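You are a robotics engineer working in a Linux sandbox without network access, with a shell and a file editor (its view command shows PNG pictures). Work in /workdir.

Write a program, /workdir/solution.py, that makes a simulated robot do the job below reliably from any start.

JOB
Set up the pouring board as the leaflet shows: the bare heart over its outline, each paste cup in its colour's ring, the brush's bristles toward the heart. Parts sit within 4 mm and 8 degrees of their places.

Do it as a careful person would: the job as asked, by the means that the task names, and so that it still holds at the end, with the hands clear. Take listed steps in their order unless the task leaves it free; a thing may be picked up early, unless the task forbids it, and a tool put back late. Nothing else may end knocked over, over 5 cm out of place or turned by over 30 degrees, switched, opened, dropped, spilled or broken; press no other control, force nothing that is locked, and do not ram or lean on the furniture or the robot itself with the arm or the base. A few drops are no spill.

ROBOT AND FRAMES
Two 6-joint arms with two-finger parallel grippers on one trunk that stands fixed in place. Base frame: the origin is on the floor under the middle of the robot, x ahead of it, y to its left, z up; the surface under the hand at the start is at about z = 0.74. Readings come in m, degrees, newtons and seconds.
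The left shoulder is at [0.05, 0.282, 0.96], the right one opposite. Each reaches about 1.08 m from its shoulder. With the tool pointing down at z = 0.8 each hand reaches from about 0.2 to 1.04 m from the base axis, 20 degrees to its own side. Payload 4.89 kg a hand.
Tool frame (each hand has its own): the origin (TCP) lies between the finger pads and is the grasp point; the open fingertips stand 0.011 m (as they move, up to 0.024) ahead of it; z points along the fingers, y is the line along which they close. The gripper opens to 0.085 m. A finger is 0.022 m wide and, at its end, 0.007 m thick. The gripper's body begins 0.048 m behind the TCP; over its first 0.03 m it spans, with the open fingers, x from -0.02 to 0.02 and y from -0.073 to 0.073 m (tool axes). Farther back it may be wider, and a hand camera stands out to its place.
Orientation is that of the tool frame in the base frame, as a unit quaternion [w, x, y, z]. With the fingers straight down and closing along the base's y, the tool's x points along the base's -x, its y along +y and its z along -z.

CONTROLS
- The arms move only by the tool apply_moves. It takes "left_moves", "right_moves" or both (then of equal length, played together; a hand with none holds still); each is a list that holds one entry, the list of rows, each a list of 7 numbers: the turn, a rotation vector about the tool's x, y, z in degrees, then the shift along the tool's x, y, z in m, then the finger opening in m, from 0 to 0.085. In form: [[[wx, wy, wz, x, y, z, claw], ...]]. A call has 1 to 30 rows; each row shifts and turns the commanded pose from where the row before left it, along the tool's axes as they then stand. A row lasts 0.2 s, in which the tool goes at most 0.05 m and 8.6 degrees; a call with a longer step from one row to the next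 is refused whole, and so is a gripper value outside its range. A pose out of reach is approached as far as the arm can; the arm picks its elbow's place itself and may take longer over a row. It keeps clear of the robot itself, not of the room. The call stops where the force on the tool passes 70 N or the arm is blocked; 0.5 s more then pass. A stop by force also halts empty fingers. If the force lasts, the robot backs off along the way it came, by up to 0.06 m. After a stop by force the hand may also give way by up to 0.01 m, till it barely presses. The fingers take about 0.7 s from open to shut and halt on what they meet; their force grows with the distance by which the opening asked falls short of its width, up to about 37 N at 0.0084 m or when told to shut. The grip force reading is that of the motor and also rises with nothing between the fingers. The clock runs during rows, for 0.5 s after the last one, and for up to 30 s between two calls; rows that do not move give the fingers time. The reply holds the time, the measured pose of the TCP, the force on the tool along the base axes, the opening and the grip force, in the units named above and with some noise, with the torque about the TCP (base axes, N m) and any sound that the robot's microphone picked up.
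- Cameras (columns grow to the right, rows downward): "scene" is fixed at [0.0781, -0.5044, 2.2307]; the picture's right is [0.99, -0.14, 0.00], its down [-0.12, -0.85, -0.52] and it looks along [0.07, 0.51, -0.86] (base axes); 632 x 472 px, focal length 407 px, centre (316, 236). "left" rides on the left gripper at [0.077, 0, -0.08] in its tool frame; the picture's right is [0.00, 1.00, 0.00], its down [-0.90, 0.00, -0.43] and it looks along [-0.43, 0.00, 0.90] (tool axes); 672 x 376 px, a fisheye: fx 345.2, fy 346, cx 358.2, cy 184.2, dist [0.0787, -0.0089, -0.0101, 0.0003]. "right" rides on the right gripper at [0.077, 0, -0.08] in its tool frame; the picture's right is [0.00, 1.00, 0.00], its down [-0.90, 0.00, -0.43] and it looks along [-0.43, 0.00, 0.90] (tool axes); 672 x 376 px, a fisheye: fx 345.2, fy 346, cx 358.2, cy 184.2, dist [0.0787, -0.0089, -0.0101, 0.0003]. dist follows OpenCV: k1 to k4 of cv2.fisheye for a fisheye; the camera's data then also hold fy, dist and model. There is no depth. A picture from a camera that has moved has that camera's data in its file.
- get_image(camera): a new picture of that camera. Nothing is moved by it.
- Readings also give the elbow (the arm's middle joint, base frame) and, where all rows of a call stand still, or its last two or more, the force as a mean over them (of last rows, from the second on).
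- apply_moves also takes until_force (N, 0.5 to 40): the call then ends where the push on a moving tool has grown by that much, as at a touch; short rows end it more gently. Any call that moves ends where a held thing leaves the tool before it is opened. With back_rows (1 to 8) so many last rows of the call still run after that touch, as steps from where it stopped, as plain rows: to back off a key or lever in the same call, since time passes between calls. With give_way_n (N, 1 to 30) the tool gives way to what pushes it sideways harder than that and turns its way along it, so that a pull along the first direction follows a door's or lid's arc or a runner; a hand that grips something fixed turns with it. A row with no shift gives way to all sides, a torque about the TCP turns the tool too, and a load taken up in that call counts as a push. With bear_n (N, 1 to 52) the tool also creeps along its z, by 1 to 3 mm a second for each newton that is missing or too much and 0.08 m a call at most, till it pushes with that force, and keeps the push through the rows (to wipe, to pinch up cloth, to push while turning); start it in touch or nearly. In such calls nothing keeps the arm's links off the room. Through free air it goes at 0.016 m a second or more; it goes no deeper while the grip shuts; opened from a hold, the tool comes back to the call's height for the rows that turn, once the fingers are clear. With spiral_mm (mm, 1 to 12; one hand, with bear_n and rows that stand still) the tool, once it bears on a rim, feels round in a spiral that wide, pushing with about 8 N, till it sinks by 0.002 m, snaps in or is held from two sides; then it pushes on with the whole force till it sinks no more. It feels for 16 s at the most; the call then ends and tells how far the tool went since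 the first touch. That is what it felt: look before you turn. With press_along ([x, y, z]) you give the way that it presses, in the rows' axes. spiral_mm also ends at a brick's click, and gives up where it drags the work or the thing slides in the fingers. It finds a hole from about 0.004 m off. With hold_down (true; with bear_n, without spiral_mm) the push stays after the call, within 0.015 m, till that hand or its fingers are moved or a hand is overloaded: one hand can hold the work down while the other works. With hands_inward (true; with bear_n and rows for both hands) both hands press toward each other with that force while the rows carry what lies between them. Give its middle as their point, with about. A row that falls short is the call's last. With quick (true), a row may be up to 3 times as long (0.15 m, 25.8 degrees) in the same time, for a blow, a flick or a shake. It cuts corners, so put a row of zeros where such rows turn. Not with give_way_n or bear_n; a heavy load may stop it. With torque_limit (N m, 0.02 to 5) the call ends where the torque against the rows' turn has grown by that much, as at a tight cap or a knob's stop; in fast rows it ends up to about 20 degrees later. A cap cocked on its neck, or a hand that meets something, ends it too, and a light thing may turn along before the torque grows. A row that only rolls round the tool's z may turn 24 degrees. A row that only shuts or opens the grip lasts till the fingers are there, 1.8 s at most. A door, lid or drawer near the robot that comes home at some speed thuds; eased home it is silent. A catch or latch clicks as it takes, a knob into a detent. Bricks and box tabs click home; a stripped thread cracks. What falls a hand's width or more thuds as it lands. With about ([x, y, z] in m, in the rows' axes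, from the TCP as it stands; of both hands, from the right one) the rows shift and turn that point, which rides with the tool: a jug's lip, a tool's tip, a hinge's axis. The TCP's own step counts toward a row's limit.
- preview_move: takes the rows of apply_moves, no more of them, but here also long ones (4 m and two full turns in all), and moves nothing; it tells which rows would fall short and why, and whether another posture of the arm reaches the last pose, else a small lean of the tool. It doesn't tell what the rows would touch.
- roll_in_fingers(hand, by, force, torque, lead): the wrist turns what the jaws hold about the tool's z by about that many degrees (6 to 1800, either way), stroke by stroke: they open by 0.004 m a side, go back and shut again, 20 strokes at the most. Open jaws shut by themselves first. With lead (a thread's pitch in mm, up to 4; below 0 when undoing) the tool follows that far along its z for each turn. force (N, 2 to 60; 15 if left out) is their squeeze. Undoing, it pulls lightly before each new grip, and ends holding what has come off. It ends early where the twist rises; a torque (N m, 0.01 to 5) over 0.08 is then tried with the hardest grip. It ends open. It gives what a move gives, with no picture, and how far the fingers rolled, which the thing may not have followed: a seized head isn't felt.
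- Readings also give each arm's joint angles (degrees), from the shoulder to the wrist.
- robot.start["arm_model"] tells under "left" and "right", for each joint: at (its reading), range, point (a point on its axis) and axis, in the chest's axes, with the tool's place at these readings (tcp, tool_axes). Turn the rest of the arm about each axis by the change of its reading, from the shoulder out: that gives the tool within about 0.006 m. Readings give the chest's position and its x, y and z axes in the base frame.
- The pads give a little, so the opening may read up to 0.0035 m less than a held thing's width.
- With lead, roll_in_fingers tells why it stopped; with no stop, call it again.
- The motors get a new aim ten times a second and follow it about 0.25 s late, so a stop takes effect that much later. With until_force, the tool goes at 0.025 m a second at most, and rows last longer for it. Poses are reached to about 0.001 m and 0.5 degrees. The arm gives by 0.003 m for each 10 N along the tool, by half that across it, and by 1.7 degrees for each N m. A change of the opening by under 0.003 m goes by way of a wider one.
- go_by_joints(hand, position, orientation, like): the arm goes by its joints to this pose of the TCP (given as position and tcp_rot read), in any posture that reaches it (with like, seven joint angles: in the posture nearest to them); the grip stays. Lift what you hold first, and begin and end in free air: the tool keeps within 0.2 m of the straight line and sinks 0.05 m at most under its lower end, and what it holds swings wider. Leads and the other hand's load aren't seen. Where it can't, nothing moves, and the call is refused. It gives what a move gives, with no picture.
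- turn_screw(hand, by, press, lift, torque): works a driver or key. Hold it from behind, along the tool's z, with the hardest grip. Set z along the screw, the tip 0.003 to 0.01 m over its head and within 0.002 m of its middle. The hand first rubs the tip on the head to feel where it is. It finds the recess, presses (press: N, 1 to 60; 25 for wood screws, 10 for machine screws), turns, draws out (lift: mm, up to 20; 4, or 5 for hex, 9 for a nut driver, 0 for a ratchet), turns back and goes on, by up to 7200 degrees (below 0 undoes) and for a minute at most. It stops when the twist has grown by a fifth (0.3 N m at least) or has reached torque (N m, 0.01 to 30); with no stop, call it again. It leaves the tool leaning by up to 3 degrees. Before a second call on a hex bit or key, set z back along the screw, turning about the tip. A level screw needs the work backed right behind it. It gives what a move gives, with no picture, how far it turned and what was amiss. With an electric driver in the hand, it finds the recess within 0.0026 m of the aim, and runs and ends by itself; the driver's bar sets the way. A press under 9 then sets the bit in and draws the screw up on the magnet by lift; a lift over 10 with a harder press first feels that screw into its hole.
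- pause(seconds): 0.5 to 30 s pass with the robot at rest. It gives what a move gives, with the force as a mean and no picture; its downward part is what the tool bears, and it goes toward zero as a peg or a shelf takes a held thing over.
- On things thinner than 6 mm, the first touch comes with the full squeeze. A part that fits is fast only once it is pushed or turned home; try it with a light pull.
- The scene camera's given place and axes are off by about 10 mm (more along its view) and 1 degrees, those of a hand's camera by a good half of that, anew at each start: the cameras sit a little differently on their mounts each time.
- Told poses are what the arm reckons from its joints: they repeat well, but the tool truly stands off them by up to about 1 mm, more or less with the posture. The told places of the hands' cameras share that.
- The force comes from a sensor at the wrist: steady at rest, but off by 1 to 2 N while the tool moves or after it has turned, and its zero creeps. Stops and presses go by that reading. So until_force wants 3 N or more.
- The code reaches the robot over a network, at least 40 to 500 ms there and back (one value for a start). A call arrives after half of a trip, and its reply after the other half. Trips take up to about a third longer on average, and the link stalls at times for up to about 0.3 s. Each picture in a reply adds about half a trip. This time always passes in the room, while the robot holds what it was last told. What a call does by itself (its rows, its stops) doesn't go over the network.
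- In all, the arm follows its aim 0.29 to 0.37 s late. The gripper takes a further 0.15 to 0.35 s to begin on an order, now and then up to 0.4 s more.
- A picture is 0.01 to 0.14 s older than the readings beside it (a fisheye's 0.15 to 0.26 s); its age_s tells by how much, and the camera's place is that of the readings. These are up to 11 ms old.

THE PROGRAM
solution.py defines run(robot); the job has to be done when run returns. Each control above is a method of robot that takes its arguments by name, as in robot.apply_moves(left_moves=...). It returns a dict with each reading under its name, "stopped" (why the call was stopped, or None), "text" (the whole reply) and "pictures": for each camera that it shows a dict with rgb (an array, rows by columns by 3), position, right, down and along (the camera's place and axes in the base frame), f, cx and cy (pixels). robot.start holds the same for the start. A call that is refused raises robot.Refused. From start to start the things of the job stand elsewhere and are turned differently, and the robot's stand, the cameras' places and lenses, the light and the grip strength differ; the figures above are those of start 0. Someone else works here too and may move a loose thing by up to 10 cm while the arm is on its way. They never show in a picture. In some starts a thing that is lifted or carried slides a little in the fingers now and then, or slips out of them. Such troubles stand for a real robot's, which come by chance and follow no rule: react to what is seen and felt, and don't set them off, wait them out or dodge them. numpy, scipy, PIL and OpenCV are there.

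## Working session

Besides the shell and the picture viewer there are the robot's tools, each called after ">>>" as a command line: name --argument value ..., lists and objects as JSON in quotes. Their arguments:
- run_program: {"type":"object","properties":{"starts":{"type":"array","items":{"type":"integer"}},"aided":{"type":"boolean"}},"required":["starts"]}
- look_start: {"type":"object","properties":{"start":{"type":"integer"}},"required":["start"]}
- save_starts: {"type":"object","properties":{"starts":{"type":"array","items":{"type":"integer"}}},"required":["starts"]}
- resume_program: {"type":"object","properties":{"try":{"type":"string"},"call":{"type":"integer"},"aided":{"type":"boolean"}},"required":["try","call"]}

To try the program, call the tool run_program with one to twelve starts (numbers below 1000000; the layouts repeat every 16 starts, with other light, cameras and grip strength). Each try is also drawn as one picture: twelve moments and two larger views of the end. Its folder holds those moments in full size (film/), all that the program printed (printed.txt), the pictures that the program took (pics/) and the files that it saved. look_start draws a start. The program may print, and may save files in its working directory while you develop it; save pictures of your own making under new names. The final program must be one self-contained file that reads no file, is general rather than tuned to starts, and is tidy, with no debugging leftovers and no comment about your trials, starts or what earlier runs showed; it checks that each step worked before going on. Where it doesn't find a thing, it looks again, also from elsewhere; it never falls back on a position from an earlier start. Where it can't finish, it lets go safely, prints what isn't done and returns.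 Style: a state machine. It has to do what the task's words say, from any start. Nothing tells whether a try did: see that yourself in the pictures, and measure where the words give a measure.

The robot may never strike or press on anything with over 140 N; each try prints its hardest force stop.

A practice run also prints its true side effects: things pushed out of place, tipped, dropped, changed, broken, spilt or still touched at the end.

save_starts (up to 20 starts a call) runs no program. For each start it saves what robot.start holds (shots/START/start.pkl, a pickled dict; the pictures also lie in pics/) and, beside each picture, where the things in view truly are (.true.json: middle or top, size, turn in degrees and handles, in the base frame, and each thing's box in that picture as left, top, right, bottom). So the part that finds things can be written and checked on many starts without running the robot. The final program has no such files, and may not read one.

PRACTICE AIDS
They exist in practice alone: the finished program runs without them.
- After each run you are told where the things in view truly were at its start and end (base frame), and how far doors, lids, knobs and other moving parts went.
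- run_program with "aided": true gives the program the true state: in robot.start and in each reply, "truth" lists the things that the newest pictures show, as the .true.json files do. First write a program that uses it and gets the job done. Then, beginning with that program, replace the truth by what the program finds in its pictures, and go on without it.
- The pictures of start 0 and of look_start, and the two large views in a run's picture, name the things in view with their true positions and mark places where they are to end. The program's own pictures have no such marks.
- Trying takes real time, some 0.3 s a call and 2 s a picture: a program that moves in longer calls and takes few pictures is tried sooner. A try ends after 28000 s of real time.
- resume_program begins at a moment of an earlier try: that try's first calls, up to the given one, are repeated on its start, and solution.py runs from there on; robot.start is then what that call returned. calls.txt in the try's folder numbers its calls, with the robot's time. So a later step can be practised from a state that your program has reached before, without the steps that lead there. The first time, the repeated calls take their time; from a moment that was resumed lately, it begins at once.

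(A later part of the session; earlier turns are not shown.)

```bash
cd /workdir; cat src/40_things.py src/55_hand.py
```

```text
# ---------------------------------------------------------------------------------------------
# The things of the job
# ---------------------------------------------------------------------------------------------

BOARD_Z = 0.754
DISCS = [(-0.106, -0.030), (-0.044, -0.030), (-0.119, 0.037), (-0.031, 0.037)]
RINGS = {"silver": (0.062, 0.003), "gold": (0.132, 0.075), "red": (0.062, 0.075), "blue": (0.132, 0.003)}
COLOURS = {"silver": SILVER, "gold": GOLD, "red": RED, "blue": BLUE}
HEART_PLACE, BRUSH_PLACE, STICK_PLACE = (-0.075, -0.013), (0.070, -0.098), (0.132, -0.055)
LEANS = np.array([0, 15, -15, 30, -30, 42, -42, 54, -54, 60]) * DEG
FINGER_HALF, GRAZE = 0.011, 0.006


class Thing:
    """Something of known shape; its pose is None while it is not known.

    mark is a spot to look for first: its place, radius and contrast.  So many lookalikes of that
    spot are tried, and stray is by how many radii it may seem off its place.
    size is about its half length, grain the pixel step of a first search, near the distance under
    which a camera sees more than its shape is true to, and resting its pose but for place and heading.
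    """
    lookalikes, stray, grain, near, tumbles = 16, 0.55, 3.5, 0.2, ()
    resting = shift(z=TABLE_Z)

    def __init__(self, name):
        self.name, self.pose = name, None

    def turns(self, pose):
        """How far it may be turned about the vertical, either way, before it looks the same."""
        return np.pi

    def slack(self, pose, reach=0.0, swing=0.0):
        """The spans of a search and the spreads of a fit for the thing on its support."""
        turns = self.turns(pose)
        return (reach, reach, 0, 0, 0, min(swing, turns)), (0.01, 0.01, 0, 0, 0, min(0.1, turns))

    def restings(self, on_board):
        """The poses, but for place and heading, in which it may have come to rest on table or board."""
        return [] if on_board else [self.resting]

    def has_room(self, pose, solids):
        return True

    def outline(self):
        """Some points on it, to aim a camera at."""
        points = self.edges(np.array([0.3, 0, 1]))[:, :3]
        return transform(self.pose, points[::1 + len(points) // 24])


def heart_outline(count=120):
    """Points on the heart's edge and their outward normals; the tip points along -y."""
    side, tip = 0.105, np.array([0, -0.082])
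    along = (np.arange(count // 5) + 0.5) / (count // 5)
    arc = -np.pi / 4 + np.pi * (np.arange(3 * count // 10) + 0.5) / (3 * count // 10)
    normals = np.vstack([np.tile(unit(np.array([1.0, -1.0])), (len(along), 1)),
                         np.c_[np.cos(arc), np.sin(arc)]])
    points = np.vstack([tip + side * along[:, None] * unit(np.ones(2)),
                        tip + side * np.array([0.5, 1.5]) / np.sqrt(2) + side / 2 * normals[len(along):]])
    return tuple(np.pad(np.vstack([half, half[::-1] * [-1, 1]]), ((0, 0), (0, 1)))
                 for half in (points, normals))


class Board(Thing):
    """The frame lies in the middle of the top face."""
    size, grain = 0.17, 6
    resting = shift(z=BOARD_Z)
    mark = ((*DISCS[3], 0.003), 0.021, DARK)

    def edges(self, eye):
        line, normals = heart_outline(100)
        line, tangents = line + (*HEART_PLACE, 0), np.cross(UP, normals)
        edges = [edge_points(line + 0.0012 * outward, tangents, outward, eye, (*DARK[:4], 0.5))[k::2]
                 for k, outward in enumerate((normals, -normals))]
        edges += [silhouette(circle(x, y, 0.0203, 20), (0, 0.0035), eye, DARK, -0.0003) for x, y in DISCS]
        edges += [silhouette(circle(*RINGS[colour], 0.0214 if colour == "blue" else 0.0275, 28), (0, 0.012),
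                             eye, contrast) for colour, contrast in COLOURS.items()]
        block = rectangle(np.subtract(STICK_PLACE, (0.0127, 0.0098)), np.add(STICK_PLACE, (0.0127, 0.0098)))
        return np.vstack([*edges, silhouette(block, (0, 0.028), eye, DARK)])

    def carries(self, pose):
        return self.pose is not None and (abs(inverse(self.pose) @ pose)[:2, 3] < (0.17, 0.115)).all()

    def fittings(self):
        """The solids of what stands on it."""
        x, y = STICK_PLACE
        solids = [box(self.pose, (x - 0.013, y - 0.01, 0), (x + 0.013, y + 0.01, 0.028))]
        solids += [box(self.pose, (x - 0.004, -0.109, 0), (x + 0.004, -0.087, 0.02)) for x in (0.03, 0.11)]
        solids += [Cone(self.pose, *RINGS[colour], (0, 0.012), [0.022 if colour == "blue" else 0.028] * 2)
                   for colour in RINGS]
        return solids + [Cone(self.pose, *disc, (-0.01, 0.003), (0.02, 0.02)) for disc in DISCS]

    def solids(self):
        return [box(self.pose, (-0.17, -0.115, -0.014), (0.17, 0.115, 0)), *self.fittings()]


class Holder(Thing):
    """The stand on which brush and stick come; the frame lies on the table."""
    size, grain = 0.08, 4
    mark = ((0.06, 0.001, 0.012), 0.026, BROWN)

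    def edges(self, eye):
        base = silhouette(rectangle((-0.08, -0.032), (0.08, 0.004)), (0, 0.012), eye, BROWN)
        wing = silhouette(rectangle((0.044, 0.004), (0.08, 0.032)), (0, 0.012), eye, BROWN)
        return np.vstack([base[(base[:, 0] < 0.044) | (base[:, 1] < 0)], wing[wing[:, 1] > 0.005]])

    def solids(self):
        return [box(self.pose, (-0.08, -0.032, 0), (0.08, 0.004, 0.012)),
                box(self.pose, (0.044, 0.004, 0), (0.08, 0.032, 0.012)),
                box(self.pose, (0.049, 0.009, 0), (0.075, 0.029, 0.04)),
                *(box(self.pose, (x - 0.004, -0.024, 0), (x + 0.004, -0.002, 0.032)) for x in (-0.06, 0.02))]


class Rest(Thing):
    """The block on which the heart comes; the frame lies on the table."""
    UNDER_HEART = level(0, 0.005, -0.0355, -8 * DEG)

    def solids(self):
        return [box(self.pose, (-0.045, -0.04, 0), (0.045, 0.04, 0.032))]

    def top(self):
        return transform(self.pose, list(product((-0.045, 0.045), (-0.04, 0.04), [0.032])))


class Leaflet(Thing):
    """The frame lies in the middle of the foot line, with y toward the wall."""
    FACE = turn(x=60 * DEG)
    size = 0.12
    resting = level(0, 0, TABLE_Z, -np.pi / 2)
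    mark = (transform(FACE, (0.112, 0.05, 0)), 0.022, WOOD)

    def turns(self, pose):
        return 25 * DEG

    def edges(self, eye):
        line, normals = heart_outline(30)
        printed = [((0.3 * line + (0.112, 0.047, 0), normals), WOOD),
                   (rectangle((0.083, 0.015), (0.186, 0.085), 0.015), (*DARK[:4], 0.5)),
                   (circle(0.153, 0.073, 0.0088, 10), RED), (circle(0.174, 0.073, 0.0088, 10), GOLD),
                   (circle(0.025, 0.08, 0.008, 10), RED), (circle(0.046, 0.076, 0.0075, 10), GOLD)]
        eye = transform(inverse(self.FACE), eye)
        return moved_edges(self.FACE, np.vstack([edge_points(line, np.cross(UP, normals), normals, eye, contrast)
                                                 for (line, normals), contrast in printed]))

    def solids(self):
        """The leaflet itself, its neighbour to the left and the wall behind them."""
        face, ahead = self.FACE[:3, 2], np.array([1, 0, 0])
        return [Convex(self.pose, [((0, -0.002, 0), face), (0.215 * ahead, ahead), (-0.215 * ahead, -ahead),
                                   ((0, 0, 0.27), UP)]),
                Convex(self.pose, [((0, -0.03, 0), face), (-0.42 * ahead, ahead), ((0, 0, 0.3), UP)]),
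                Convex(self.pose, [((0, 0.2, 0), (0, -1, 0))])]


# ---------------------------------------------------------------------------------------------
# The parts to be moved
# ---------------------------------------------------------------------------------------------

@dataclass
class Grip:
    """The tool's pose in a part's frame, the part's width there and how awkward that hold is.

    At a grazing grip the fingertips are down on what the part lies on.
    """
    pose: np.ndarray
    width: float
    cost: float = 0.0
    grazing: bool = False


def grazing_grip(frame, lean, width):
    """The grip from above on a thin part that lies on the plane z = 0 of a frame, along its x."""
    corner = FINGER_HALF * abs(np.sin(lean))
    pose = pointing((0, 0, corner), 0, lean) @ shift(z=-fingertip(width))
    return Grip(frame @ pose, width, 2 * abs(lean), True)


@dataclass
class Stance:
    """How the tool takes a part where it rests, as (pose, opening) steps; backward, how it leaves it."""
    approach: list
    tilting: list = field(default_factory=list)
    cost: float = 0.0
    joints: np.ndarray = None

    @property
    def hover(self):
        return self.approach[0][0]

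    @property
    def grasp(self):
        return (self.approach + self.tilting)[-1][0]


class Part(Thing):
    """A thing to be moved.

    seats are its places in the board's frame, and seat is the one it has been seen to sit in.
    socket is how deep it sinks into its seat, spiral how widely the seat is felt for, hover how far
    back the tool begins its approach, margins how much wider than the part the fingers are to take
    and to leave it, and play the spans of a search and the spreads of a fit for it in the fingers.
    A flat part shows the hand that holds it only its edge, so it is looked at from elsewhere.
    nestle is a last small move of the part in its seat, before the fingers open.

    If it can be picked up after a fall, lying is its pose on its side but for place and heading.
    tumbles are the ways in which it may then be turned about its middle, give or take the wobble.
    """
    symmetries = [np.eye(4)]
    seat, nestle, lift, hover, spiral, flat = None, None, 0.03, 0.075, 0.004, False
    play = (0, 0.002, 0.02, 0, 0, 0), (0, 0.001, 0.01, 0, 0, 0)

    def __init__(self, name):
        super().__init__(name)
        self.tried = []

    @property
    def girth(self):
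        """How high its middle is when it lies."""
        return (self.lying @ self.middle)[2, 3] - TABLE_Z

    def lies(self, pose):
        """Whether it has fallen over or down."""
        return pose[2, 2] < 0.7

    def has_room(self, pose, solids):
        return clearance(placed_balls(pose[None], self.balls()), solids)[0] > -0.007

    def could_rest(self, pose, solids):
        """Whether it would touch some of the solids at that pose, without being sunk into them."""
        balls = placed_balls(pose[None], self.balls())
        return clearance(balls, solids)[0] < 0.003 and room(balls[0, :, :3].mean(0), solids) > self.girth / 2 - 0.003

    def stances(self, pose, grip, taking):
        """The ways to hold the part by this grip where it rests at pose."""
        opening, pose = grip.width + self.margins[not taking], self.gripped(pose)
        grasps = [raised(pose @ symmetry @ grip.pose, GRAZE * (grip.grazing and self.lies(pose)))
                  for symmetry in self.symmetries]
        return [Stance([(grasp @ shift(z=-back), opening) for back in (self.hover, 0.03, 0)]) for grasp in grasps]

    def gripped(self, pose):
        """The pose that it takes as the fingers shut on it."""
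        return pose

    def stays(self, sight, pose):
        """Whether a sight, if only a weak one, bears out that the part is at pose."""
        leeway = (0.01, 8 * DEG) if sight.sure else (0.004, 5 * DEG)
        return sight.least > 0.42 and sight.seen > 0.15 and close(sight.pose, pose, *leeway)

    def face(self):
        """The direction from which it is seen best, if there is one."""
        return None

    def restings(self, on_board):
        return []

    def sits(self, pose, goal):
        """Whether the part at pose is well within the leeway of its place."""
        return apart(pose, goal) < 0.0028 and abs(wrap(yaw_of(pose) - yaw_of(goal))) < 4 * DEG


class Round(Part):
    """A turned shape of (height, radius) points; the frame lies in its foot."""
    symmetries = [turn(z=spin * DEG) for spin in range(0, 360, 15)]
    size, grain, wobble = 0.03, 2.5, (12 * DEG, 12 * DEG, 12 * DEG)

    def __init__(self, name):
        super().__init__(name)
        (_, foot), (height, top) = self.profile[:2]
        tilt = np.arctan2(height, top - foot)
        self.lying = shift(z=TABLE_Z + foot * np.sin(tilt)) @ turn(y=tilt)
        self.middle = shift(z=0.55 * self.grip_height)
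        self.tumbles = [turn(y=angle) for angle in (0, 20 * DEG, *(tilt + np.array([-36, -18, 0, 20]) * DEG))]
        self.tumbles += [turn(y=np.pi)] * (len(self.profile) == 2)

    def restings(self, on_board):
        return [shift(z=BOARD_Z if on_board else TABLE_Z)]

    def turns(self, pose):
        return 0 if abs(pose[2, 2]) > 0.99 else np.pi

    def sits(self, pose, goal):
        return apart(pose, goal) < 0.003 and abs(pose[2, 3] - goal[2, 3]) < 0.003

    def solids(self):
        return [Cone(self.pose, 0, 0, (low[0], high[0]), (low[1], high[1]))
                for low, high in zip(self.profile, self.profile[1:])]

    def balls(self):
        heights, radii = np.array(self.profile).T
        return np.array([(r * np.cos(a), r * np.sin(a), z, 0.006)
                         for z in np.linspace(0.004, heights[-1] - 0.004, 5)
                         for r in [np.interp(z, heights, radii) - 0.005] for a in np.arange(8) * np.pi / 4])

    def grips(self):
        return [Grip(pointing((0, 0, self.grip_height), 0, lean), self.width, abs(lean) * (1.0 if lean > 0 else 1.1))
                for lean in LEANS]

    def fallen_grips(self):
        """Grips with the fingertips just past the axis, from all sides, to turn it over by stages."""
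        grips = []
        for height, lean, side in product((0.6, 0.95), (36, 48, 60, 90, 120, 132, 144), (1, -1)):
            height *= self.grip_height
            radius = np.interp(height + np.array([-0.012, 0.012]), *zip(*self.profile)).max()
            pose = pointing((0, 0, height), 0, side * lean * DEG) @ shift(z=0.42 * radius - fingertip(2 * radius))
            grips.append(Grip(pose, 2 * radius, 20 * abs(height - self.middle[2, 3])))
        return grips


class Riser(Round):
    profile = [(0, 0.026), (0.04, 0.0195)]
    seats, socket = [shift(*disc) for disc in DISCS], 0.004
    grip_height, width, margins = 0.038, 0.046, (0.029, 0.016)
    mark = ((0, 0, 0.04), 0.0195, PALE_BLUE)

    def edges(self, eye):
        """Its closed end shows only from above; from elsewhere its mouth shows best."""
        wall = silhouette(circle(0, 0, 0.0257), (0, 0.04), eye, CLEAR, -0.0065)
        if eye[2] > 0.04 + 0.3 * np.hypot(*eye[:2]):
            return np.vstack([wall, silhouette(circle(0, 0, 0.0193), (0.0395, 0.04), eye, PALE_BLUE)])
        return np.vstack([wall[wall[:, 2] > 0], wire(circle(0, 0, 0.0256, 28), 0.0007, 0.001, eye, (*FAINT[:4], 0.6))])

    def top(self):
        return transform(self.pose, circle(0, 0, 0.0195)[0] + 0.04 * UP)


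class PasteCup(Round):
    profile = [(0, 0.019), (0.057, 0.0275)]
    socket, near, lookalikes = 0.012, 0.3, 8
    grip_height, width, margins = 0.052, 0.055, (0.025, 0.012)

    def __init__(self, colour):
        super().__init__(f"{colour} paste cup")
        self.seats = [shift(*RINGS[colour])]
        self.mark = ((0, 0, 0.055), 0.026, COLOURS[colour])

    def edges(self, eye):
        """From above the rim tells most of where it is, and from the side or below the wall."""
        contrast, steep = self.mark[2], eye[2] > 0.057 + 0.3 * np.hypot(*eye[:2])
        wall = silhouette(circle(0, 0, 0.0188), (0, 0.054), eye, FAINT if steep else CLEAR, 0.0075)
        radius, height = (0.0263, 0.0562) if contrast is SILVER else (0.0282, 0.0556)
        if eye[2] > 0.057:
            rim = silhouette(circle(0, 0, radius, 48), (height, 0.057), eye, contrast)
        else:
            rim = shaft([((0.0548, 0.057), (0.0268, 0.028), (DARK[0], *contrast[1:]))], eye, 32)
        return np.vstack([wall[wall[:, 2] < 0.05], rim])


class Dropper(Round):
    profile = [(0, 0.0165), (0.055, 0.0165), (0.066, 0.0105), (0.078, 0.0105), (0.098, 0.003)]
    seats, socket, hover = [shift(*RINGS["blue"])], 0.012, 0.09
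    grip_height, width, margins = 0.054, 0.033, (0.027, 0.012)
    mark, lookalikes, stray = ((0, 0, 0.03), 0.016, BLUE), 8, 1.3

    def edges(self, eye):
        """The label's upper edge counts most, as the blue ring may lie against the rest of it."""
        label = shaft([((0.0146, 0.049), (0.0163, 0.0163), DEEP_BLUE)], eye, 48)
        lower = label[:, 2] < 0.0485
        label[lower, 6:] = BLUE
        label[lower, 10] = np.where(label[lower, 2] < 0.015, 0.3, 0.5)
        return np.vstack([label, silhouette(circle(0, 0, 0.0105, 16), (0.066, 0.078), eye, FAINT)])


class Brush(Part):
    """The frame lies in the middle, with the bristles toward -x."""
    PIECES = [((-0.075, -0.064), (0.0027, 0.0035), DARK), ((-0.035, -0.009), (0.0037, 0.0037), DARK),
              ((-0.009, 0.0785), (0.0042, 0.0028), PLAIN)]
    IN_HOLDER = shift(-0.02, -0.013, 0.028)
    seats, socket, margins = [shift(*BRUSH_PLACE, 0.016)], 0.008, (0.027, 0.016)
    play = (0, 0, 0, 0, 0, 0), (0, 0.001, 0.0002, 0, 0, 0)
    size, grain = 0.08, 2
    mark = ((-0.022, 0, 0), 0.008, DARK)
    lying, middle = shift(z=TABLE_Z + 0.004), shift(*mark[0])
    tumbles, wobble = [turn(y=tilt * DEG) for tilt in (0, 6, -6)], (0, 5 * DEG, 2 * DEG)

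    def lies(self, pose):
        return pose[2, 3] < BOARD_Z + 0.009

    def edges(self, eye):
        axis = turn(y=np.pi / 2)
        return moved_edges(axis, shaft(self.PIECES, transform(inverse(axis), eye)))

    def solids(self):
        return [box(self.pose, (-0.08, -0.004, -0.004), (0.08, 0.004, 0.004))]

    def balls(self):
        return np.array([(x, 0, 0, 0.006) for x in np.linspace(-0.076, 0.076, 17)])

    def grips(self):
        return [Grip(pointing((0, 0, 0.0135 - 0.003 * abs(lean)), heading, lean), 0.008, abs(lean))
                for heading in (0, np.pi) for lean in LEANS[:7]]

    def fallen_grips(self):
        return [grazing_grip(level(along, 0, -0.004, heading), lean, 0.008)
                for along in (0, 0.015, -0.02) for heading in (0, np.pi) for lean in LEANS[:3]]


class Stick(Part):
    """The frame lies in the lower end, with x across the flat side.

    Its round end cannot stand, so it is left leaning on one end of the slot with its foot close by.
    """
    nestle = shift(0.0012, 0, 0.0007) @ turn(y=1.2 * DEG)
    IN_HOLDER = shift(0.062, 0.019, 0.012)
    seats, socket, margins = [shift(*STICK_PLACE)], 0.028, (0.028, 0.018)
    lift, hover, spiral, flat = 0.038, 0.06, 0.002, True
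    symmetries = [end @ turn(z=spin) for end in (np.eye(4), shift(z=0.114) @ turn(y=np.pi)) for spin in (0, np.pi)]
    play = (0, 0, 0.03, 0, 8 * DEG, 0), (0.002, 0.002, 0.01, 0, 0.1, 0)
    size, grain = 0.114, 1.5
    mark = ((0, 0, 0.057), 0.008, WOOD)
    lying, middle = level(-0.057, 0, TABLE_Z + 0.001, np.pi / 2) @ turn(x=np.pi / 2), shift(z=0.008)
    tumbles, wobble = [turn(x=tilt * DEG) for tilt in (90, 83, 97)], (5 * DEG, 0, 2 * DEG)

    def slack(self, pose, reach=0.0, swing=0.0):
        """Upright in a slot it can only lean."""
        if self.lies(pose):
            return super().slack(pose, reach, swing)
        return (0.002, 0.002, 0, 5 * DEG, 5 * DEG, 0), (0.001, 0.001, 0, 0.05, 0.05, 0)

    def sits(self, pose, goal):
        return apart(pose @ shift(z=0.057), goal) < 0.0032

    def face(self):
        return self.pose[:3, 1]

    def gripped(self, pose):
        return pose if self.lies(pose) else level(*transform(pose, 0.014 * UP)[:2], pose[2, 3], yaw_of(pose))

    def edges(self, eye):
        face = turn(x=np.pi / 2)
        return moved_edges(face, silhouette(stadium(0.114, 0.01), (-0.001, 0.001), transform(inverse(face), eye), TAN))

    def solids(self):
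        return [box(self.pose, (-0.007, -0.003, 0), (0.007, 0.003, 0.114))]

    def balls(self):
        return np.array([(0, 0, z, 0.006) for z in np.linspace(0.005, 0.109, 12)])

    def grips(self):
        return [Grip(pointing((0, 0, 0.1), 0, lean), 0.002, abs(lean)) for lean in LEANS[:7]]

    def fallen_grips(self):
        """Lying flat it can be taken only by its edges, with the corners of the pads."""
        under = shift(0, -0.001, 0.1) @ turn(x=-np.pi / 2)
        return [grazing_grip(under @ turn(z=side * np.pi / 2), side * lean * DEG, 0.01)
                for side in (1, -1) for lean in (27, 35, 43)]


class Heart(Part):
    """The frame lies in the middle, with the tip toward -y.

    It is too wide for the jaws, so it is pinched by an edge.  The gripper clears the table only with
    its fingers pitched down.  They jam on the edge at that pitch and, as they shut, tilt the heart
    about the far side of its support till it lies flat between them.
    """
    LOBE, RADIUS, HALF, BITE = np.array([0.0371, 0.0294, 0]), 0.0525, 0.0035, 0.028
    PITCHES = np.array([(16, 24), (16, 30), (22, 30), (22, 36), (28, 36), (22, 42), (28, 42)]) * DEG
    seats, socket, lift, flat = [shift(*HEART_PLACE, 0.0435)], 0.0, 0.025, True
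    play = (0.015, 0, 0.015, 0, 10 * DEG, 0), (0.01, 0, 0.01, 0, 0.1, 0)
    size, grain = 0.085, 5
    resting = shift(z=TABLE_Z + 0.0355)
    mark, lookalikes = ((0, 0.008, 0), 0.06, WOOD), 5

    def __init__(self, name, bearers):
        super().__init__(name)
        self.bearers = bearers

    def restings(self, on_board):
        return [shift(z=BOARD_Z + self.seats[0][2, 3]) if on_board else self.resting]

    def edges(self, eye):
        return silhouette(heart_outline(), (-self.HALF, self.HALF), eye, WOOD)

    def solids(self):
        square = self.pose @ level(0, -0.082, 0, np.pi / 4)
        return [box(square, (0, 0, -self.HALF), (0.105, 0.105, self.HALF)),
                *(Cone(self.pose, side * self.LOBE[0], self.LOBE[1], (-self.HALF, self.HALF), [self.RADIUS] * 2)
                  for side in (-1, 1))]

    def balls(self):
        edge = heart_outline(40)[0]
        points = np.vstack([scale * edge[::skip] for scale, skip in ((0.96, 1), (0.7, 2), (0.4, 3))])
        return np.c_[points, np.full(len(points), 0.005)]

    def grips(self):
        spots = [(self.LOBE * [side, 1, 1] + self.RADIUS * np.array([np.cos(a), np.sin(a), 0]), a)
                 for side, angles in ((1, range(-45, 11, 11)), (-1, range(170, 226, 11)))
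                 for a in np.array(angles) * DEG]
        spots += [((0.007 * np.cos(a), -0.071 + 0.007 * np.sin(a), 0), a) for a in np.arange(230, 311, 10) * DEG]
        return [Grip(pointing(spot, normal + np.pi, np.pi / 2) @ level(0, 0, self.BITE - fingertip(0.02), roll),
                     2 * self.HALF) for spot, normal in spots for roll in (np.pi / 2, -np.pi / 2)]

    def stances(self, pose, grip, taking):
        flat = pose @ grip.pose
        tip = level(*flat[:3, 3] + self.HALF * UP, np.arctan2(flat[1, 2], flat[0, 2])) @ shift(x=fingertip(0.02))
        edge = transform(inverse(tip) @ pose, heart_outline(400)[0])
        bite = -edge[abs(edge[:, 1]) < 0.011, 0].min()
        tops = [thing.top() for thing in self.bearers if thing.pose is not None and apart(thing.pose, pose) < 0.1]
        if not tops:
            return []
        pivot = shift(transform(inverse(tip), np.vstack(tops))[:, 0].max(), 0, -2 * self.HALF)

        def jam(tilt, slant):
            """The tool with its upper fingertip on the tilted heart and its fingers slanted across the edge."""
            gap = bite * np.sin(slant) + 2 * self.HALF * np.cos(slant)
            fingers = pivot @ turn(y=tilt) @ inverse(pivot) @ turn(y=slant) @ shift(z=self.HALF - gap / 2)
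            return tip @ fingers @ inverse(tip) @ flat, gap

        stances = []
        for tilt, pitch in self.PITCHES:
            tilting = [jam(part * tilt, (1 - part) * pitch) for part in np.linspace(0, 1, 7)]
            entry, opening = tilting[0][0], tilting[0][1] + 0.01
            outside = entry @ shift(z=-0.036)
            approach = [(raised(outside, 0.08), opening), (outside, opening), (entry, opening)]
            stances.append(Stance(approach, tilting, 2 * tilt + pitch))
        return stances


# ---------------------------------------------------------------------------------------------
# A hand
# ---------------------------------------------------------------------------------------------

CAMERA, CAMERA_TILT = np.array([0.077, 0, -0.08]), 25.5 * DEG


class Hand:
    """An arm with its gripper and camera.  mount is how the camera sits off its told place."""

    def __init__(self, robot, side):
        self.robot, self.side = robot, side
        sign = 1 if side == "left" else -1
        self.shoulder = SHOULDER * [1, sign, 1]
        self.home = pointing((0.42, 0.52 * sign, 1.08))
        self.mount, self.opening = np.zeros(6), OPEN
        self.read(robot.start)

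    def read(self, reply):
        scalar, *vector = reply[f"{self.side}_tcp_rot"]
        self.pose = shift(*reply[f"{self.side}_position"])
        self.pose[:3, :3] = Rotation.from_quat([*vector, scalar]).as_matrix()
        self.joints = np.delete(reply[f"{self.side}_joint angles"], 2) * DEG
        self.gap = reply[f"{self.side}_finger_gap"]

    def look(self, *screens):
        return View(self.robot.get_image(camera=self.side)["pictures"][self.side], self, screens)

    def body(self):
        return Balls(bulk(self, self.pose[None], gripper_balls(self.gap))[2][0])

    def holds(self, width):
        """Whether the shut fingers have halted on something of about that width."""
        return max(self.opening + 0.001, width - 0.006) < self.gap < width + 0.005

    def play(self, poses, **options):
        """Go through the poses, row by row; return why the call stopped early, or None."""
        for first in range(0, len(poses), 30):
            chunk, rows = poses[first:first + 30], []
            for start, end in zip([self.pose, *chunk], chunk):
                change = inverse(start) @ end
                rows.append([float(value) for value in (*rotvec(change) / DEG, *change[:3, 3], self.opening)])
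            reply = self.robot.apply_moves(**{f"{self.side}_moves": [rows]}, **options)
            self.read(reply)
            if reply["stopped"]:
                return reply["stopped"]
        return None

    def follow(self, poses):
        """Go through the poses and make sure of having arrived."""
        stopped = self.play([*poses, poses[-1]])
        if stopped:
            raise Trouble(f"the {self.side} arm {stopped}")
        if not close(self.pose, poses[-1], 0.006, 3 * DEG):
            raise OutOfReach(f"the {self.side} arm fell short")

    def go(self, end, pace=1.0, long_way=False):
        """Move along a straight line, starting and ending softly."""
        for stop in between(self.pose, end, 0.8 * pace, 140 * DEG * pace, long_way):
            self.follow(between(self.pose, stop, 0.03 * pace, 5.3 * DEG * pace, eased=True))

    def feel(self, end, step=0.004):
        """Move slowly along a straight line till the tool meets something; return whether it did."""
        return bool(self.play(between(self.pose, end, step), until_force=3))

    def seek_hole(self, width):
        """Feel round for the hole under what the hand holds, and push it in."""
        self.play([self.pose] * 2, bear_n=6, spiral_mm=1000 * width, press_along=(-UP @ self.pose[:3, :3]).tolist())

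    def grip(self, opening):
        if abs(opening - self.opening) > 0.002:
            self.opening = float(np.clip(opening, 0, OPEN))
            self.play([self.pose] * 2)
```

```bash
cd /workdir; cat src/35_edges.py src/60_plan.py
```

```text
# ---------------------------------------------------------------------------------------------
# Edges: a thing is found where the edges that it should show are in the picture
#
# An edge point is a row of place (3), outward direction (3) and contrast (5).  A contrast weighs
# the step in the three colour channels from outside to inside, or else a step of any kind, so that a
# clear edge gives about 1; its last number is the point's weight.
# ---------------------------------------------------------------------------------------------

DARK = (-4.0, 0, 0, 0, 1)
SILVER = (-4.0, -2.0, -1.5, 0, 1)
RED = (0, -1.5, 4.0, 0, 1)
GOLD = (0, 4.0, -4.0, 0, 1)
WOOD = (0, 7.0, 0, 0, 1)
BLUE = (0, -3.0, 0, 0, 1)
DEEP_BLUE = (-2.0, -2.0, 0, 0, 1)
BROWN = (-2.0, 2.0, 2.0, 0, 1)
TAN = (0, 8.0, 0, 3.0, 1)
PALE_BLUE = (0, -10.0, -7.0, 2.5, 1)
PLAIN = (0, 0, 0, 6.0, 1)
CLEAR = (0, 0, 0, 8.0, 0.6)
FAINT = (0, 0, 0, 10.0, 0.3)


def circle(x, y, radius, count=36):
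    """An outline: points in the plane z = 0, in order, and their outward normals."""
    angles = np.arange(count) * 2 * np.pi / count
    normals = np.c_[np.cos(angles), np.sin(angles), np.zeros(count)]
    return (x, y, 0) + radius * normals, normals


def rectangle(low, high, step=0.005):
    corners = np.array([(*low, 0), (high[0], low[1], 0), (*high, 0), (low[0], high[1], 0)], float)
    sides = [np.linspace(a, b, int(np.linalg.norm(b - a) / step) + 3)
             for a, b in zip(corners, np.roll(corners, -1, 0))]
    normals = [np.tile(np.cross(unit(side[-1] - side[0]), UP), (len(side), 1)) for side in sides]
    return np.vstack(sides), np.vstack(normals)


def stadium(length, width):
    """A strip with round ends along y, from y = 0; the ends have many points, so that they count."""
    radius, angles = width / 2, (np.arange(14) + 0.5) * np.pi / 14
    along = np.linspace(radius, length - radius, 18)
    normals = np.vstack([np.tile((1.0, 0, 0), (len(along), 1)), np.c_[np.cos(angles), np.sin(angles), 0 * angles]])
    half = np.outer(np.r_[along, np.full(len(angles), along[-1])], (0, 1, 0)) + radius * normals
    return np.vstack([half, (0, length, 0) - half]), np.vstack([normals, -normals])


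def edge_points(points, tangents, outward, eye, contrast):
    across = unit(np.cross(tangents, points - eye))
    across *= np.where((across * outward).sum(1, keepdims=True) < 0, -1, 1)
    return np.hstack([points, across, np.tile(contrast, (len(points), 1))])


def wire(outline, height, width, eye, contrast):
    """Both edges of a thin round line that runs along an outline at some height."""
    points, tangents = outline[0] + height * UP, np.cross(UP, outline[1])
    across = unit(np.cross(tangents, points - eye))
    return np.vstack([edge_points(points + side * width / 2 * across, tangents, side * across, eye, contrast)
                      for side in (-1, 1)])


def silhouette(outline, heights, eye, contrast, flare=0.0, band=False):
    """The edges of an outline drawn upward, wider by flare on top; a band has no end faces."""
    foot, normals = outline[0] + heights[0] * UP, outline[1]
    rise = heights[1] - heights[0]
    top = foot + flare * normals + rise * UP
    facing = ((eye - foot) * (normals - flare / max(rise, 1e-6) * UP)).sum(1)
    front, tangents = facing > 0, np.cross(UP, normals)
    edges = []
    for points, sign in ((foot, -1), (top, 1)):
        shown = front != (not band and sign * (eye[2] - points[0, 2]) > 0)
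        edges.append(edge_points(points, tangents, (not band) * normals + sign * UP, eye, contrast)[shown])
    count = int(rise / 0.006)
    for k in np.flatnonzero(front != np.roll(front, 1)) if count else ():
        outward = normals[k] + normals[k - 1]
        k = k if abs(facing[k]) < abs(facing[k - 1]) else k - 1
        points = foot[k] + (np.arange(count)[:, None] + 0.5) / count * (top[k] - foot[k])
        edges.append(edge_points(points, top[k] - foot[k], outward, eye, contrast))
    return np.vstack(edges)


def shaft(pieces, eye, count=12):
    """The edges of round pieces along the z axis, each given by its heights, radii and contrast."""
    return np.vstack([silhouette(circle(0, 0, radii[0], count), heights, eye, contrast, radii[1] - radii[0], True)
                      for heights, radii, contrast in pieces])


def moved_edges(pose, edges):
    return np.hstack([transform(pose, edges[:, :3]), edges[:, 3:6] @ pose[:3, :3].T, edges[:, 6:]])


def edges_in(view, thing, pose):
    return moved_edges(pose, thing.edges(transform(inverse(pose), view.eye)))


def response(steps, contrasts):
    """How well colour steps (edge x any x channel) match the edges' contrasts."""
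    coloured = (steps * contrasts[:, None, :3]).sum(-1)
    plain = contrasts[:, None, 3] * np.linalg.norm(steps * (1, 0.7, 0.7), axis=-1)
    return np.where(plain > 0, np.maximum(coloured, plain), coloured)


def sweep(views, thing, guess, frame, spans, grain=3.5, solids=()):
    """The (score, pose) that matches best on a grid of shifts and turns in the frame's axes."""
    step = grain * max(np.linalg.norm(guess[:3, 3] - view.eye) / view.focal[0] for view in views)
    steps = [step] * 3 + [min(step / thing.size, 12 * DEG)] * 3
    axes = [np.arange(-int(span / size), int(span / size) + 1) * size for span, size in zip(spans, steps)]
    shifts = np.array(list(product(*axes[:3]))) @ frame[:3, :3].T

    def matches(view, pose):
        edges = edges_in(view, thing, pose)
        edges = edges[::1 + len(edges) // 130]
        weights = edges[:, 10] * view.unhidden(edges[:, :3], solids)
        inside, outside = (view.project((edges[:, :3] + side * edges[:, 3:6])[:, None] + shifts)
                           for side in (-0.8 * step, 0.8 * step))
        match = response(view.sample(view.channels, inside) - view.sample(view.channels, outside), edges[:, 6:])
        match = np.where(view.shows(inside) & view.shows(outside), np.tanh(match), 0.15)
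        return weights @ match / (weights.sum() + 1)

    best = (-np.inf, guess)
    for angles in product(*axes[3:]):
        pose = frame @ turn(*angles) @ inverse(frame) @ guess
        scores = np.mean([matches(view, pose) for view in views], axis=0)
        scores -= 0.02 * (np.linalg.norm(shifts, axis=1) / max(*spans[:3], step)
                          + np.linalg.norm(angles) / max(*spans[3:], DEG))
        k = scores.argmax()
        if scores[k] > best[0]:
            best = (scores[k], shift(*shifts[k]) @ pose)
    return best


@dataclass
class Marks:
    """Edge points of a thing, in its frame, and where a view shows them."""
    view: View
    points: np.ndarray
    pixels: np.ndarray
    normals: np.ndarray
    weights: np.ndarray
    expected: float
    whole: float

    def errors(self, pose):
        return ((self.view.project(transform(pose, self.points)) - self.pixels) * self.normals).sum(1)

    def agreeing(self, pose):
        return self.weights @ np.exp(-(self.errors(pose) / 1.8) ** 4)


def measure(view, thing, pose, window, solids=()):
    """Look across each edge of the thing for its step in colour, up to window pixels away.

    From close by, several pixels count as one, as no thing is true to its shape that finely.
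    """
    edges = edges_in(view, thing, pose)
    pixels = view.project(edges[:, :3])
    zoom = np.maximum(1, thing.near / np.linalg.norm(edges[:, :3] - view.eye, axis=1, keepdims=True))
    normals = zoom * unit(view.project(edges[:, :3] + 1e-4 * edges[:, 3:6]) - pixels)
    offsets = np.arange(-window - 2, window + 2.1, 0.5)
    line = pixels[:, None] + offsets[:, None] * normals[:, None]
    visible = view.shows(line).all(1) & ~view.burnt_out(line) & view.unhidden(edges[:, :3], solids)
    along = normals[:, None, ::-1] * (1, -1)
    profile = sum(view.sample(view.channels, line + k * along) for k in (-1, 0, 1)) / 3
    match = response((profile[:, :-6] + profile[:, 1:-5] - profile[:, 5:-1] - profile[:, 6:]) / 2, edges[:, 6:])
    offsets = offsets[3:-3]
    peaks = (match[:, 1:-1] >= match[:, :-2]) & (match[:, 1:-1] > match[:, 2:])
    worth = np.tanh(match[:, 1:-1] / 1.5) * (1 - 0.4 * (offsets[1:-1] / window) ** 2) * peaks
    rows, best = np.arange(len(edges)), worth.argmax(1) + 1
    before, peak, after = (match[rows, best + k] for k in (-1, 0, 1))
    offset = offsets[best] + 0.25 * (after - before) / np.maximum(2 * peak - before - after, 1e-6)
    found = visible & peaks[rows, best - 1] & (peak > 0.25)
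    return Marks(view, transform(inverse(pose), edges[found, :3]), (pixels + offset[:, None] * normals)[found],
                 (normals / zoom ** 2)[found], (edges[:, 10] * np.minimum(peak / 0.6, 1))[found],
                 edges[visible, 10].sum(), edges[:, 10].sum())


def adjust(errors, weights, spreads, softness, values):
    """Change the values, held near zero by their spreads, till most pixel errors vanish."""
    spreads, free = np.asarray(spreads, float), np.flatnonzero(spreads)
    for _ in range(5):
        now = errors(values)
        slopes = np.array([errors(values + 1e-5 * (np.arange(len(values)) == k)) - now for k in free]) / 1e-5
        pull = slopes * weights / (1 + (now / softness) ** 2)
        hold = spreads[free] ** -2.0
        values[free] -= np.linalg.solve(pull @ slopes.T + np.diag(hold), pull @ now + hold * values[free])


@dataclass
class Sight:
    """A fitted pose with the share of its edges that is seen.

    support is the share of the seen edges that agree with the pose, and least that share in the worst view.
    """
    pose: np.ndarray
    seen: float
    support: float
    least: float

    @property
    def sure(self):
        return self.seen > 0.3 and self.support > 0.55

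    @property
    def unanimous(self):
        return self.sure and self.least > 0.4


def fit(views, thing, guess, frame, spreads, solids=()):
    """Move the thing from the guess, along and about the frame's axes, till its edges match."""
    def placed(values):
        return frame @ nudge(values) @ inverse(frame) @ guess

    def errors(values):
        return np.concatenate([mark.errors(placed(values)) for mark in marks])

    change = np.zeros(6)
    for window in (5, 3):
        marks = [measure(view, thing, placed(change), window, solids) for view in views]
        weights = np.concatenate([mark.weights for mark in marks])
        adjust(errors, weights, spreads, window / 3, change)
    agreeing, expected, whole = np.array([(mark.agreeing(placed(change)), mark.expected + 1e-6, mark.whole)
                                          for mark in marks]).T
    support = agreeing.sum() / expected.sum()
    return Sight(placed(change), expected.sum() / whole.sum(), support,
                 (agreeing / expected)[expected > 0.15 * whole].min(initial=support))


def track(views, thing, guess, reach=0.012, swing=6 * DEG, solids=()):
    """Find a thing that rests on its support near the guess."""
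    spans, spreads = thing.slack(guess, reach, swing)
    pose = sweep(views, thing, guess, shift(*guess[:3, 3]), spans)[1]
    return fit(views, thing, pose, shift(*pose[:3, 3]), spreads, solids)


def track_held(views, part, guess, tool):
    """Find a part between the fingers, which shade it; it may have slid down along their pads."""
    across = tool[:3, 1]
    ahead = unit(np.cross(across, UP - 0.02 * tool[:3, 2]))
    pads = shift(*tool[:3, 3])
    pads[:3, :3] = np.c_[ahead, across, np.cross(ahead, across)]
    spans, spreads = part.play
    shade = [box(tool, (-0.013, -0.006, -0.02), (0.013, 0.006, 0.03))]
    return fit(views, part, sweep(views, part, guess, pads, spans, solids=shade)[1], pads, spreads, shade)


def spots(views, contrast, heights, radius):
    """The places where the views together most show a spot of that contrast and radius."""
    step = min(radius / 3, 0.008)
    xs, ys = np.arange(0.15, 1.3, step), np.arange(-0.7, 0.8, step)

    def layer(height):
        places = np.stack(np.broadcast_arrays(xs[:, None], ys, height), -1)
        total, shown = np.zeros((2, *places.shape[:2]), np.float32)
        for view in views:
            pixels = view.project(places)
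            weight = view.shows(pixels) * np.clip(2 - np.linalg.norm(places - view.eye, axis=-1) / 0.35, 0, 1)
            steps = view.sample(view.channels, pixels) - (1, 0, 0)
            total += weight * np.clip(response(steps, np.array([contrast])), -1, 2)
            shown += weight
        image, shown = total / (shown + 0.05), np.minimum(shown, 1)
        inner, outer = (cv2.GaussianBlur(image * shown, (0, 0), sigma) / (cv2.GaussianBlur(shown, (0, 0), sigma) + 0.02)
                        for sigma in (0.6 * radius / step, 1.3 * radius / step))
        return (inner - outer) * shown

    layers = np.array([layer(height) for height in heights])
    strength = layers.max(0)
    rows, columns = np.nonzero((strength >= cv2.dilate(strength, np.ones((5, 5)))) & (strength > 0.05))
    places = np.c_[xs[rows], ys[columns], np.take(heights, layers.argmax(0)[rows, columns])]
    return places[np.argsort(-strength[rows, columns])]


def stands_out(view, place, contrast, solids):
    """Whether the view shows that contrast at a place, with none of the solids behind it to account for it."""
    step = view.sample(view.channels, view.project(place[None, None])) - (1, 0, 0)
    beyond = place + 0.08 * unit(place - view.eye)
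    return response(step, np.array([contrast])).item() > 0.8 and view.sees(beyond, solids)


def discover(views, thing, resting, solids=()):
    """Sights of a thing anywhere on the table; resting is its pose but for place and heading."""
    point, radius, contrast = thing.mark
    point = transform(resting, point)
    places = [place for place in spots(views, (*contrast[:3], 0), [point[2]], radius) if room(place, solids) > 0.008]
    for place in places[:thing.lookalikes]:
        clear = [view for view in views if view.sees(place, solids)]
        for view in sorted(clear, key=lambda view: view.slant(place))[:3]:
            spans = (thing.stray * radius, thing.stray * radius, 0, 0, 0, thing.turns(resting))
            score, pose = sweep([view], thing, shift(*place - point) @ resting, shift(*place), spans, thing.grain)
            if score > 0.25 and (sight := track([view], thing, pose, 0.006, 4 * DEG, solids)).sure:
                yield sight
                break


def rummage(views, part, place, solids, *hints):
    """The best sight of a fallen part near a place; it may lie in any way on the table, the board or a ring."""
    span, guesses, sights = 0.008 + part.girth, [], []
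    for tumble in part.tumbles:
        pose = shift(*place) @ tumble @ inverse(part.middle)
        pose = raised(pose, TABLE_Z + 0.016 - transform(pose, part.balls()[:, :3])[:, 2].min())
        guesses.append(sweep(views, part, pose, shift(*place), (span, span, 0.013, 0, 0, part.turns(pose)), 4))
    for pose in [pose for _, pose in sorted(guesses, key=lambda guess: -guess[0])[:2]] + list(hints):
        frame = level(*(pose @ part.middle)[:3, 3], yaw_of(pose))
        pose = sweep(views, part, pose, frame, (0.004, 0.004, 0.004, *part.wobble), 2)[1]
        sights.append(fit(views, part, pose, frame, (0.005, 0.005, 0.005, *part.wobble), solids))
    return max(sights, key=lambda sight: sight.support)


def calibrate(views, board, mounts):
    """Fit the board's pose and the cameras' mounts together; return how well the views then agree."""
    start = board.pose

    def afloat(view):
        """The board as one view has it, free of the table."""
        pose = sweep([view], board, board.pose, board.pose, (0.025, 0.025, 0.015, 0, 0, 4 * DEG))[1]
        return fit([view], board, pose, pose, (0.01, 0.01, 0.01, 0.03, 0.03, 0.1))

    def errors(values):
        board.pose = start @ level(values[0], values[1], 0, values[2])
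        for mount, value in zip(mounts, values[3:].reshape(-1, 6)):
            mount[:] = value
        return np.concatenate([mark.errors(board.pose) for mark in marks])

    spreads = [0.02, 0.02, 0.1] + ([0.005] * 3 + [0.01] * 3) * len(mounts)
    change = np.concatenate([np.zeros(3), *mounts])
    sights = [afloat(view) for view in views]
    poses = [sight.pose if sight.support > 0.4 else None for sight in sights]
    for window, softness in ((3, 15), (6, 3), (3, 1), (2, 0.7)):
        marks = [measure(view, board, pose, window) for view, pose in zip(views, poses) if pose is not None]
        if not marks:
            return 0.0
        adjust(errors, np.concatenate([mark.weights for mark in marks]), spreads, softness, change)
        agreeing = abs(errors(change)) < 2
        poses = [board.pose] * len(views)
    return np.concatenate([mark.weights for mark in marks]) @ agreeing / sum(mark.expected for mark in marks)


# ---------------------------------------------------------------------------------------------
# Planning
# ---------------------------------------------------------------------------------------------

NEAR_GAP, TRAVEL_GAP = 0.002, 0.02


def bulk(hand, poses, tool_balls):
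    """Joint angles, reach and the balls of arm, gripper and load at each pose."""
    joints, reached, arm = solve_arm(hand.side, poses)
    return joints, reached, np.concatenate([arm, placed_balls(poses, tool_balls)], 1)


def laden_balls(part, grip):
    """The balls of the gripper and of the part in it, in the tool frame."""
    return np.vstack([gripper_balls(grip.width), placed_balls(inverse(grip.pose)[None], part.balls())[0]])


def strain(joints):
    """How awkward joint angles are: near a limit, stretched out or near the wrist's lock."""
    spare = np.minimum(joints - JOINT_RANGE[:, 0], JOINT_RANGE[:, 1] - joints).min(-1)
    return np.maximum(0, 1 - spare / (20 * DEG)) ** 2


def spread(steps, step=0.02):
    """The (pose, opening) steps with more of them in between."""
    dense = [steps[0]]
    for (start, was), (end, gap) in zip(steps, steps[1:]):
        poses = between(start, end, step)
        dense += zip(poses, np.linspace(was, gap, len(poses) + 1)[1:])
    return dense


def staleness(part, stance):
    """How like a stance is to those that have been tried on the part before."""
    return sum(np.exp(-(np.linalg.norm(rotvec(inverse(pose) @ stance.grasp)) / (25 * DEG)) ** 2)
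               for pose in part.tried if apart(pose, stance.grasp) < 0.03)


def rate_stances(hand, part, pose, grip, taking, solids):
    """The stances at which this hand can take or leave the part, cheapest first."""
    stances, rated = part.stances(pose, grip, taking), []
    if not stances:
        return []
    lifted = np.array([raised(stance.grasp, part.lift) for stance in stances])
    joints, reached, balls = bulk(hand, lifted, laden_balls(part, grip))
    # A part may touch its neighbours where it is taken, and graze them on its way up.
    aloft = clearance(balls, solids) + 0.007 * taking
    for k in np.flatnonzero(reached & (aloft > NEAR_GAP)):
        stance = stances[k]
        poses, gaps = zip(*spread(stance.approach), *stance.tilting)
        path, reached, arm = solve_arm(hand.side, np.array(poses))
        if not reached.all():
            continue
        tool = np.array([placed_balls(pose[None], gripper_balls(gap))[0] for pose, gap in zip(poses, gaps)])
        gap = min(clearance(np.concatenate([arm, tool], 1), solids).min(), aloft[k])
        if gap > NEAR_GAP:
            stance.cost += strain(path).max() + 3 * max(0, 1 - gap / 0.014) ** 2 + 0.5 * staleness(part, stance)
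            stance.joints = joints[k]
            rated.append(stance)
    return sorted(rated, key=lambda stance: stance.cost)


def route(hand, start, end, tool_balls, solids, floor=TABLE_Z, gap=TRAVEL_GAP):
    """Legs (pose, long way round) from start to end, or None.

    The middle leg is level if it can be, and as low as the solids and the floor allow.
    """
    def gap_along(poses, more=()):
        joints, reached, balls = bulk(hand, poses, tool_balls)
        smooth = reached.all() and abs(np.diff(joints, axis=0)).max(initial=0) < 20 * DEG
        return clearance(balls, [*solids, *more]).min() if smooth else -np.inf

    def room_at(*poses):
        return min(clearance(bulk(hand, np.array(poses), tool_balls)[2], solids).min(), gap)

    def climbs(pose, height):
        """Poses at that height that can be reached from pose, straight up or drawn in."""
        inward = np.append(unit(hand.shoulder[:2] - pose[:2, 3]), 0)
        tops = [shift(*(pull * inward + (height - pose[2, 3]) * UP)) @ pose for pull in (0, 0.06, 0.15)]
        return [top for top in tops if gap_along(between(pose, top, 0.015)) > room_at(pose) - 0.004]

    if apart(start, end) < 0.03:
        if gap_along(np.r_[[start], between(start, end, 0.01, 3 * DEG)]) > room_at(start, end) - 0.002:
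            return [(end, False)]
    ends = np.array([start[2, 3], end[2, 3]])
    for heights, rise in product((np.full(2, ends.max()), ends), (0, 0.015, 0.03, 0.05, 0.08, 0.12, 0.17, 0.24)):
        for first, last, long_way in product(*map(climbs, (start, end), heights + rise), (False, True)):
            if gap_along(np.r_[[first], between(first, last, 0.02, 4 * DEG, long_way)], [slab(floor)]) > gap:
                return [(first, False), (last, long_way), (end, False)]
    return None


@dataclass
class Move:
    """How a hand brings a part to a target; seat is None where that is only a stop on the way."""
    hand: Hand
    part: Part
    grip: Grip
    take: Stance
    leave: Stance
    target: np.ndarray
    seat: np.ndarray = None

    def cost(self):
        return (self.grip.cost + self.take.cost + self.leave.cost
                + 0.08 * abs(self.take.joints - self.leave.joints).sum()
                + 0.03 * abs(self.take.joints - self.hand.joints).sum())


def best_move(hands, part, source, target, solids):
    """The easiest move of a part from source to target, or None."""
    moves = []
    for hand, grip in product(hands, part.fallen_grips() if part.lies(source) else part.grips()):
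        takes = rate_stances(hand, part, source, grip, True, solids)
        leaves = rate_stances(hand, part, target, grip, False, solids) if takes else []
        moves += [Move(hand, part, grip, take, leave, target) for take, leave in product(takes[:12], leaves[:12])]
    for move in sorted(moves, key=Move.cost)[:25]:
        ends = (raised(stance.grasp, part.lift) for stance in (move.take, move.leave))
        if route(move.hand, *ends, laden_balls(part, move.grip), solids):
            return move
    return None


def vantages(hand, points, distance, swing, face, solids, unknown):
    """Tool poses from which the camera sees most of the points, about swing off the arm's own bearing.

    Where a face is given, they look along that direction or against it as nearly as they can.
    """
    target = points.mean(0)
    bearing = np.arctan2(*(target - hand.shoulder)[1::-1]) + swing
    asides = np.arange(-50, 51, 25) if face is None else np.arange(-120, 121, 20)
    poses, costs = [], []
    for aside, pitch, back in product(asides * DEG, np.array([15, 30, 45, 55]) * DEG, (0, 0.06, 0.12)):
        pose = pointing(target, bearing + aside, pitch - CAMERA_TILT)
        gaze = pose[:3, :3] @ (-np.sin(CAMERA_TILT), 0, np.cos(CAMERA_TILT))
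        eye = target - distance * gaze - back * np.append(unit((target - hand.shoulder)[:2]), 0)
        pose[:3, 3] = eye - pose[:3, :3] @ CAMERA
        poses.append(pose)
        if face is None:
            askew = abs(aside) + pitch
        else:
            askew = 0.3 * abs(aside) + 9 * max(0, 0.75 - abs(unit(eye - target) @ face))
        costs.append(askew + 6 * back + 4 * (1 - in_sight(eye, points, solids).mean()))
    joints, reached, balls = bulk(hand, np.array(poses), gripper_balls(OPEN))
    usable = reached & (clearance(balls, [*solids, *unknown]) > TRAVEL_GAP)
    return [poses[k] for k in np.argsort(costs + strain(joints)) if usable[k]]
```

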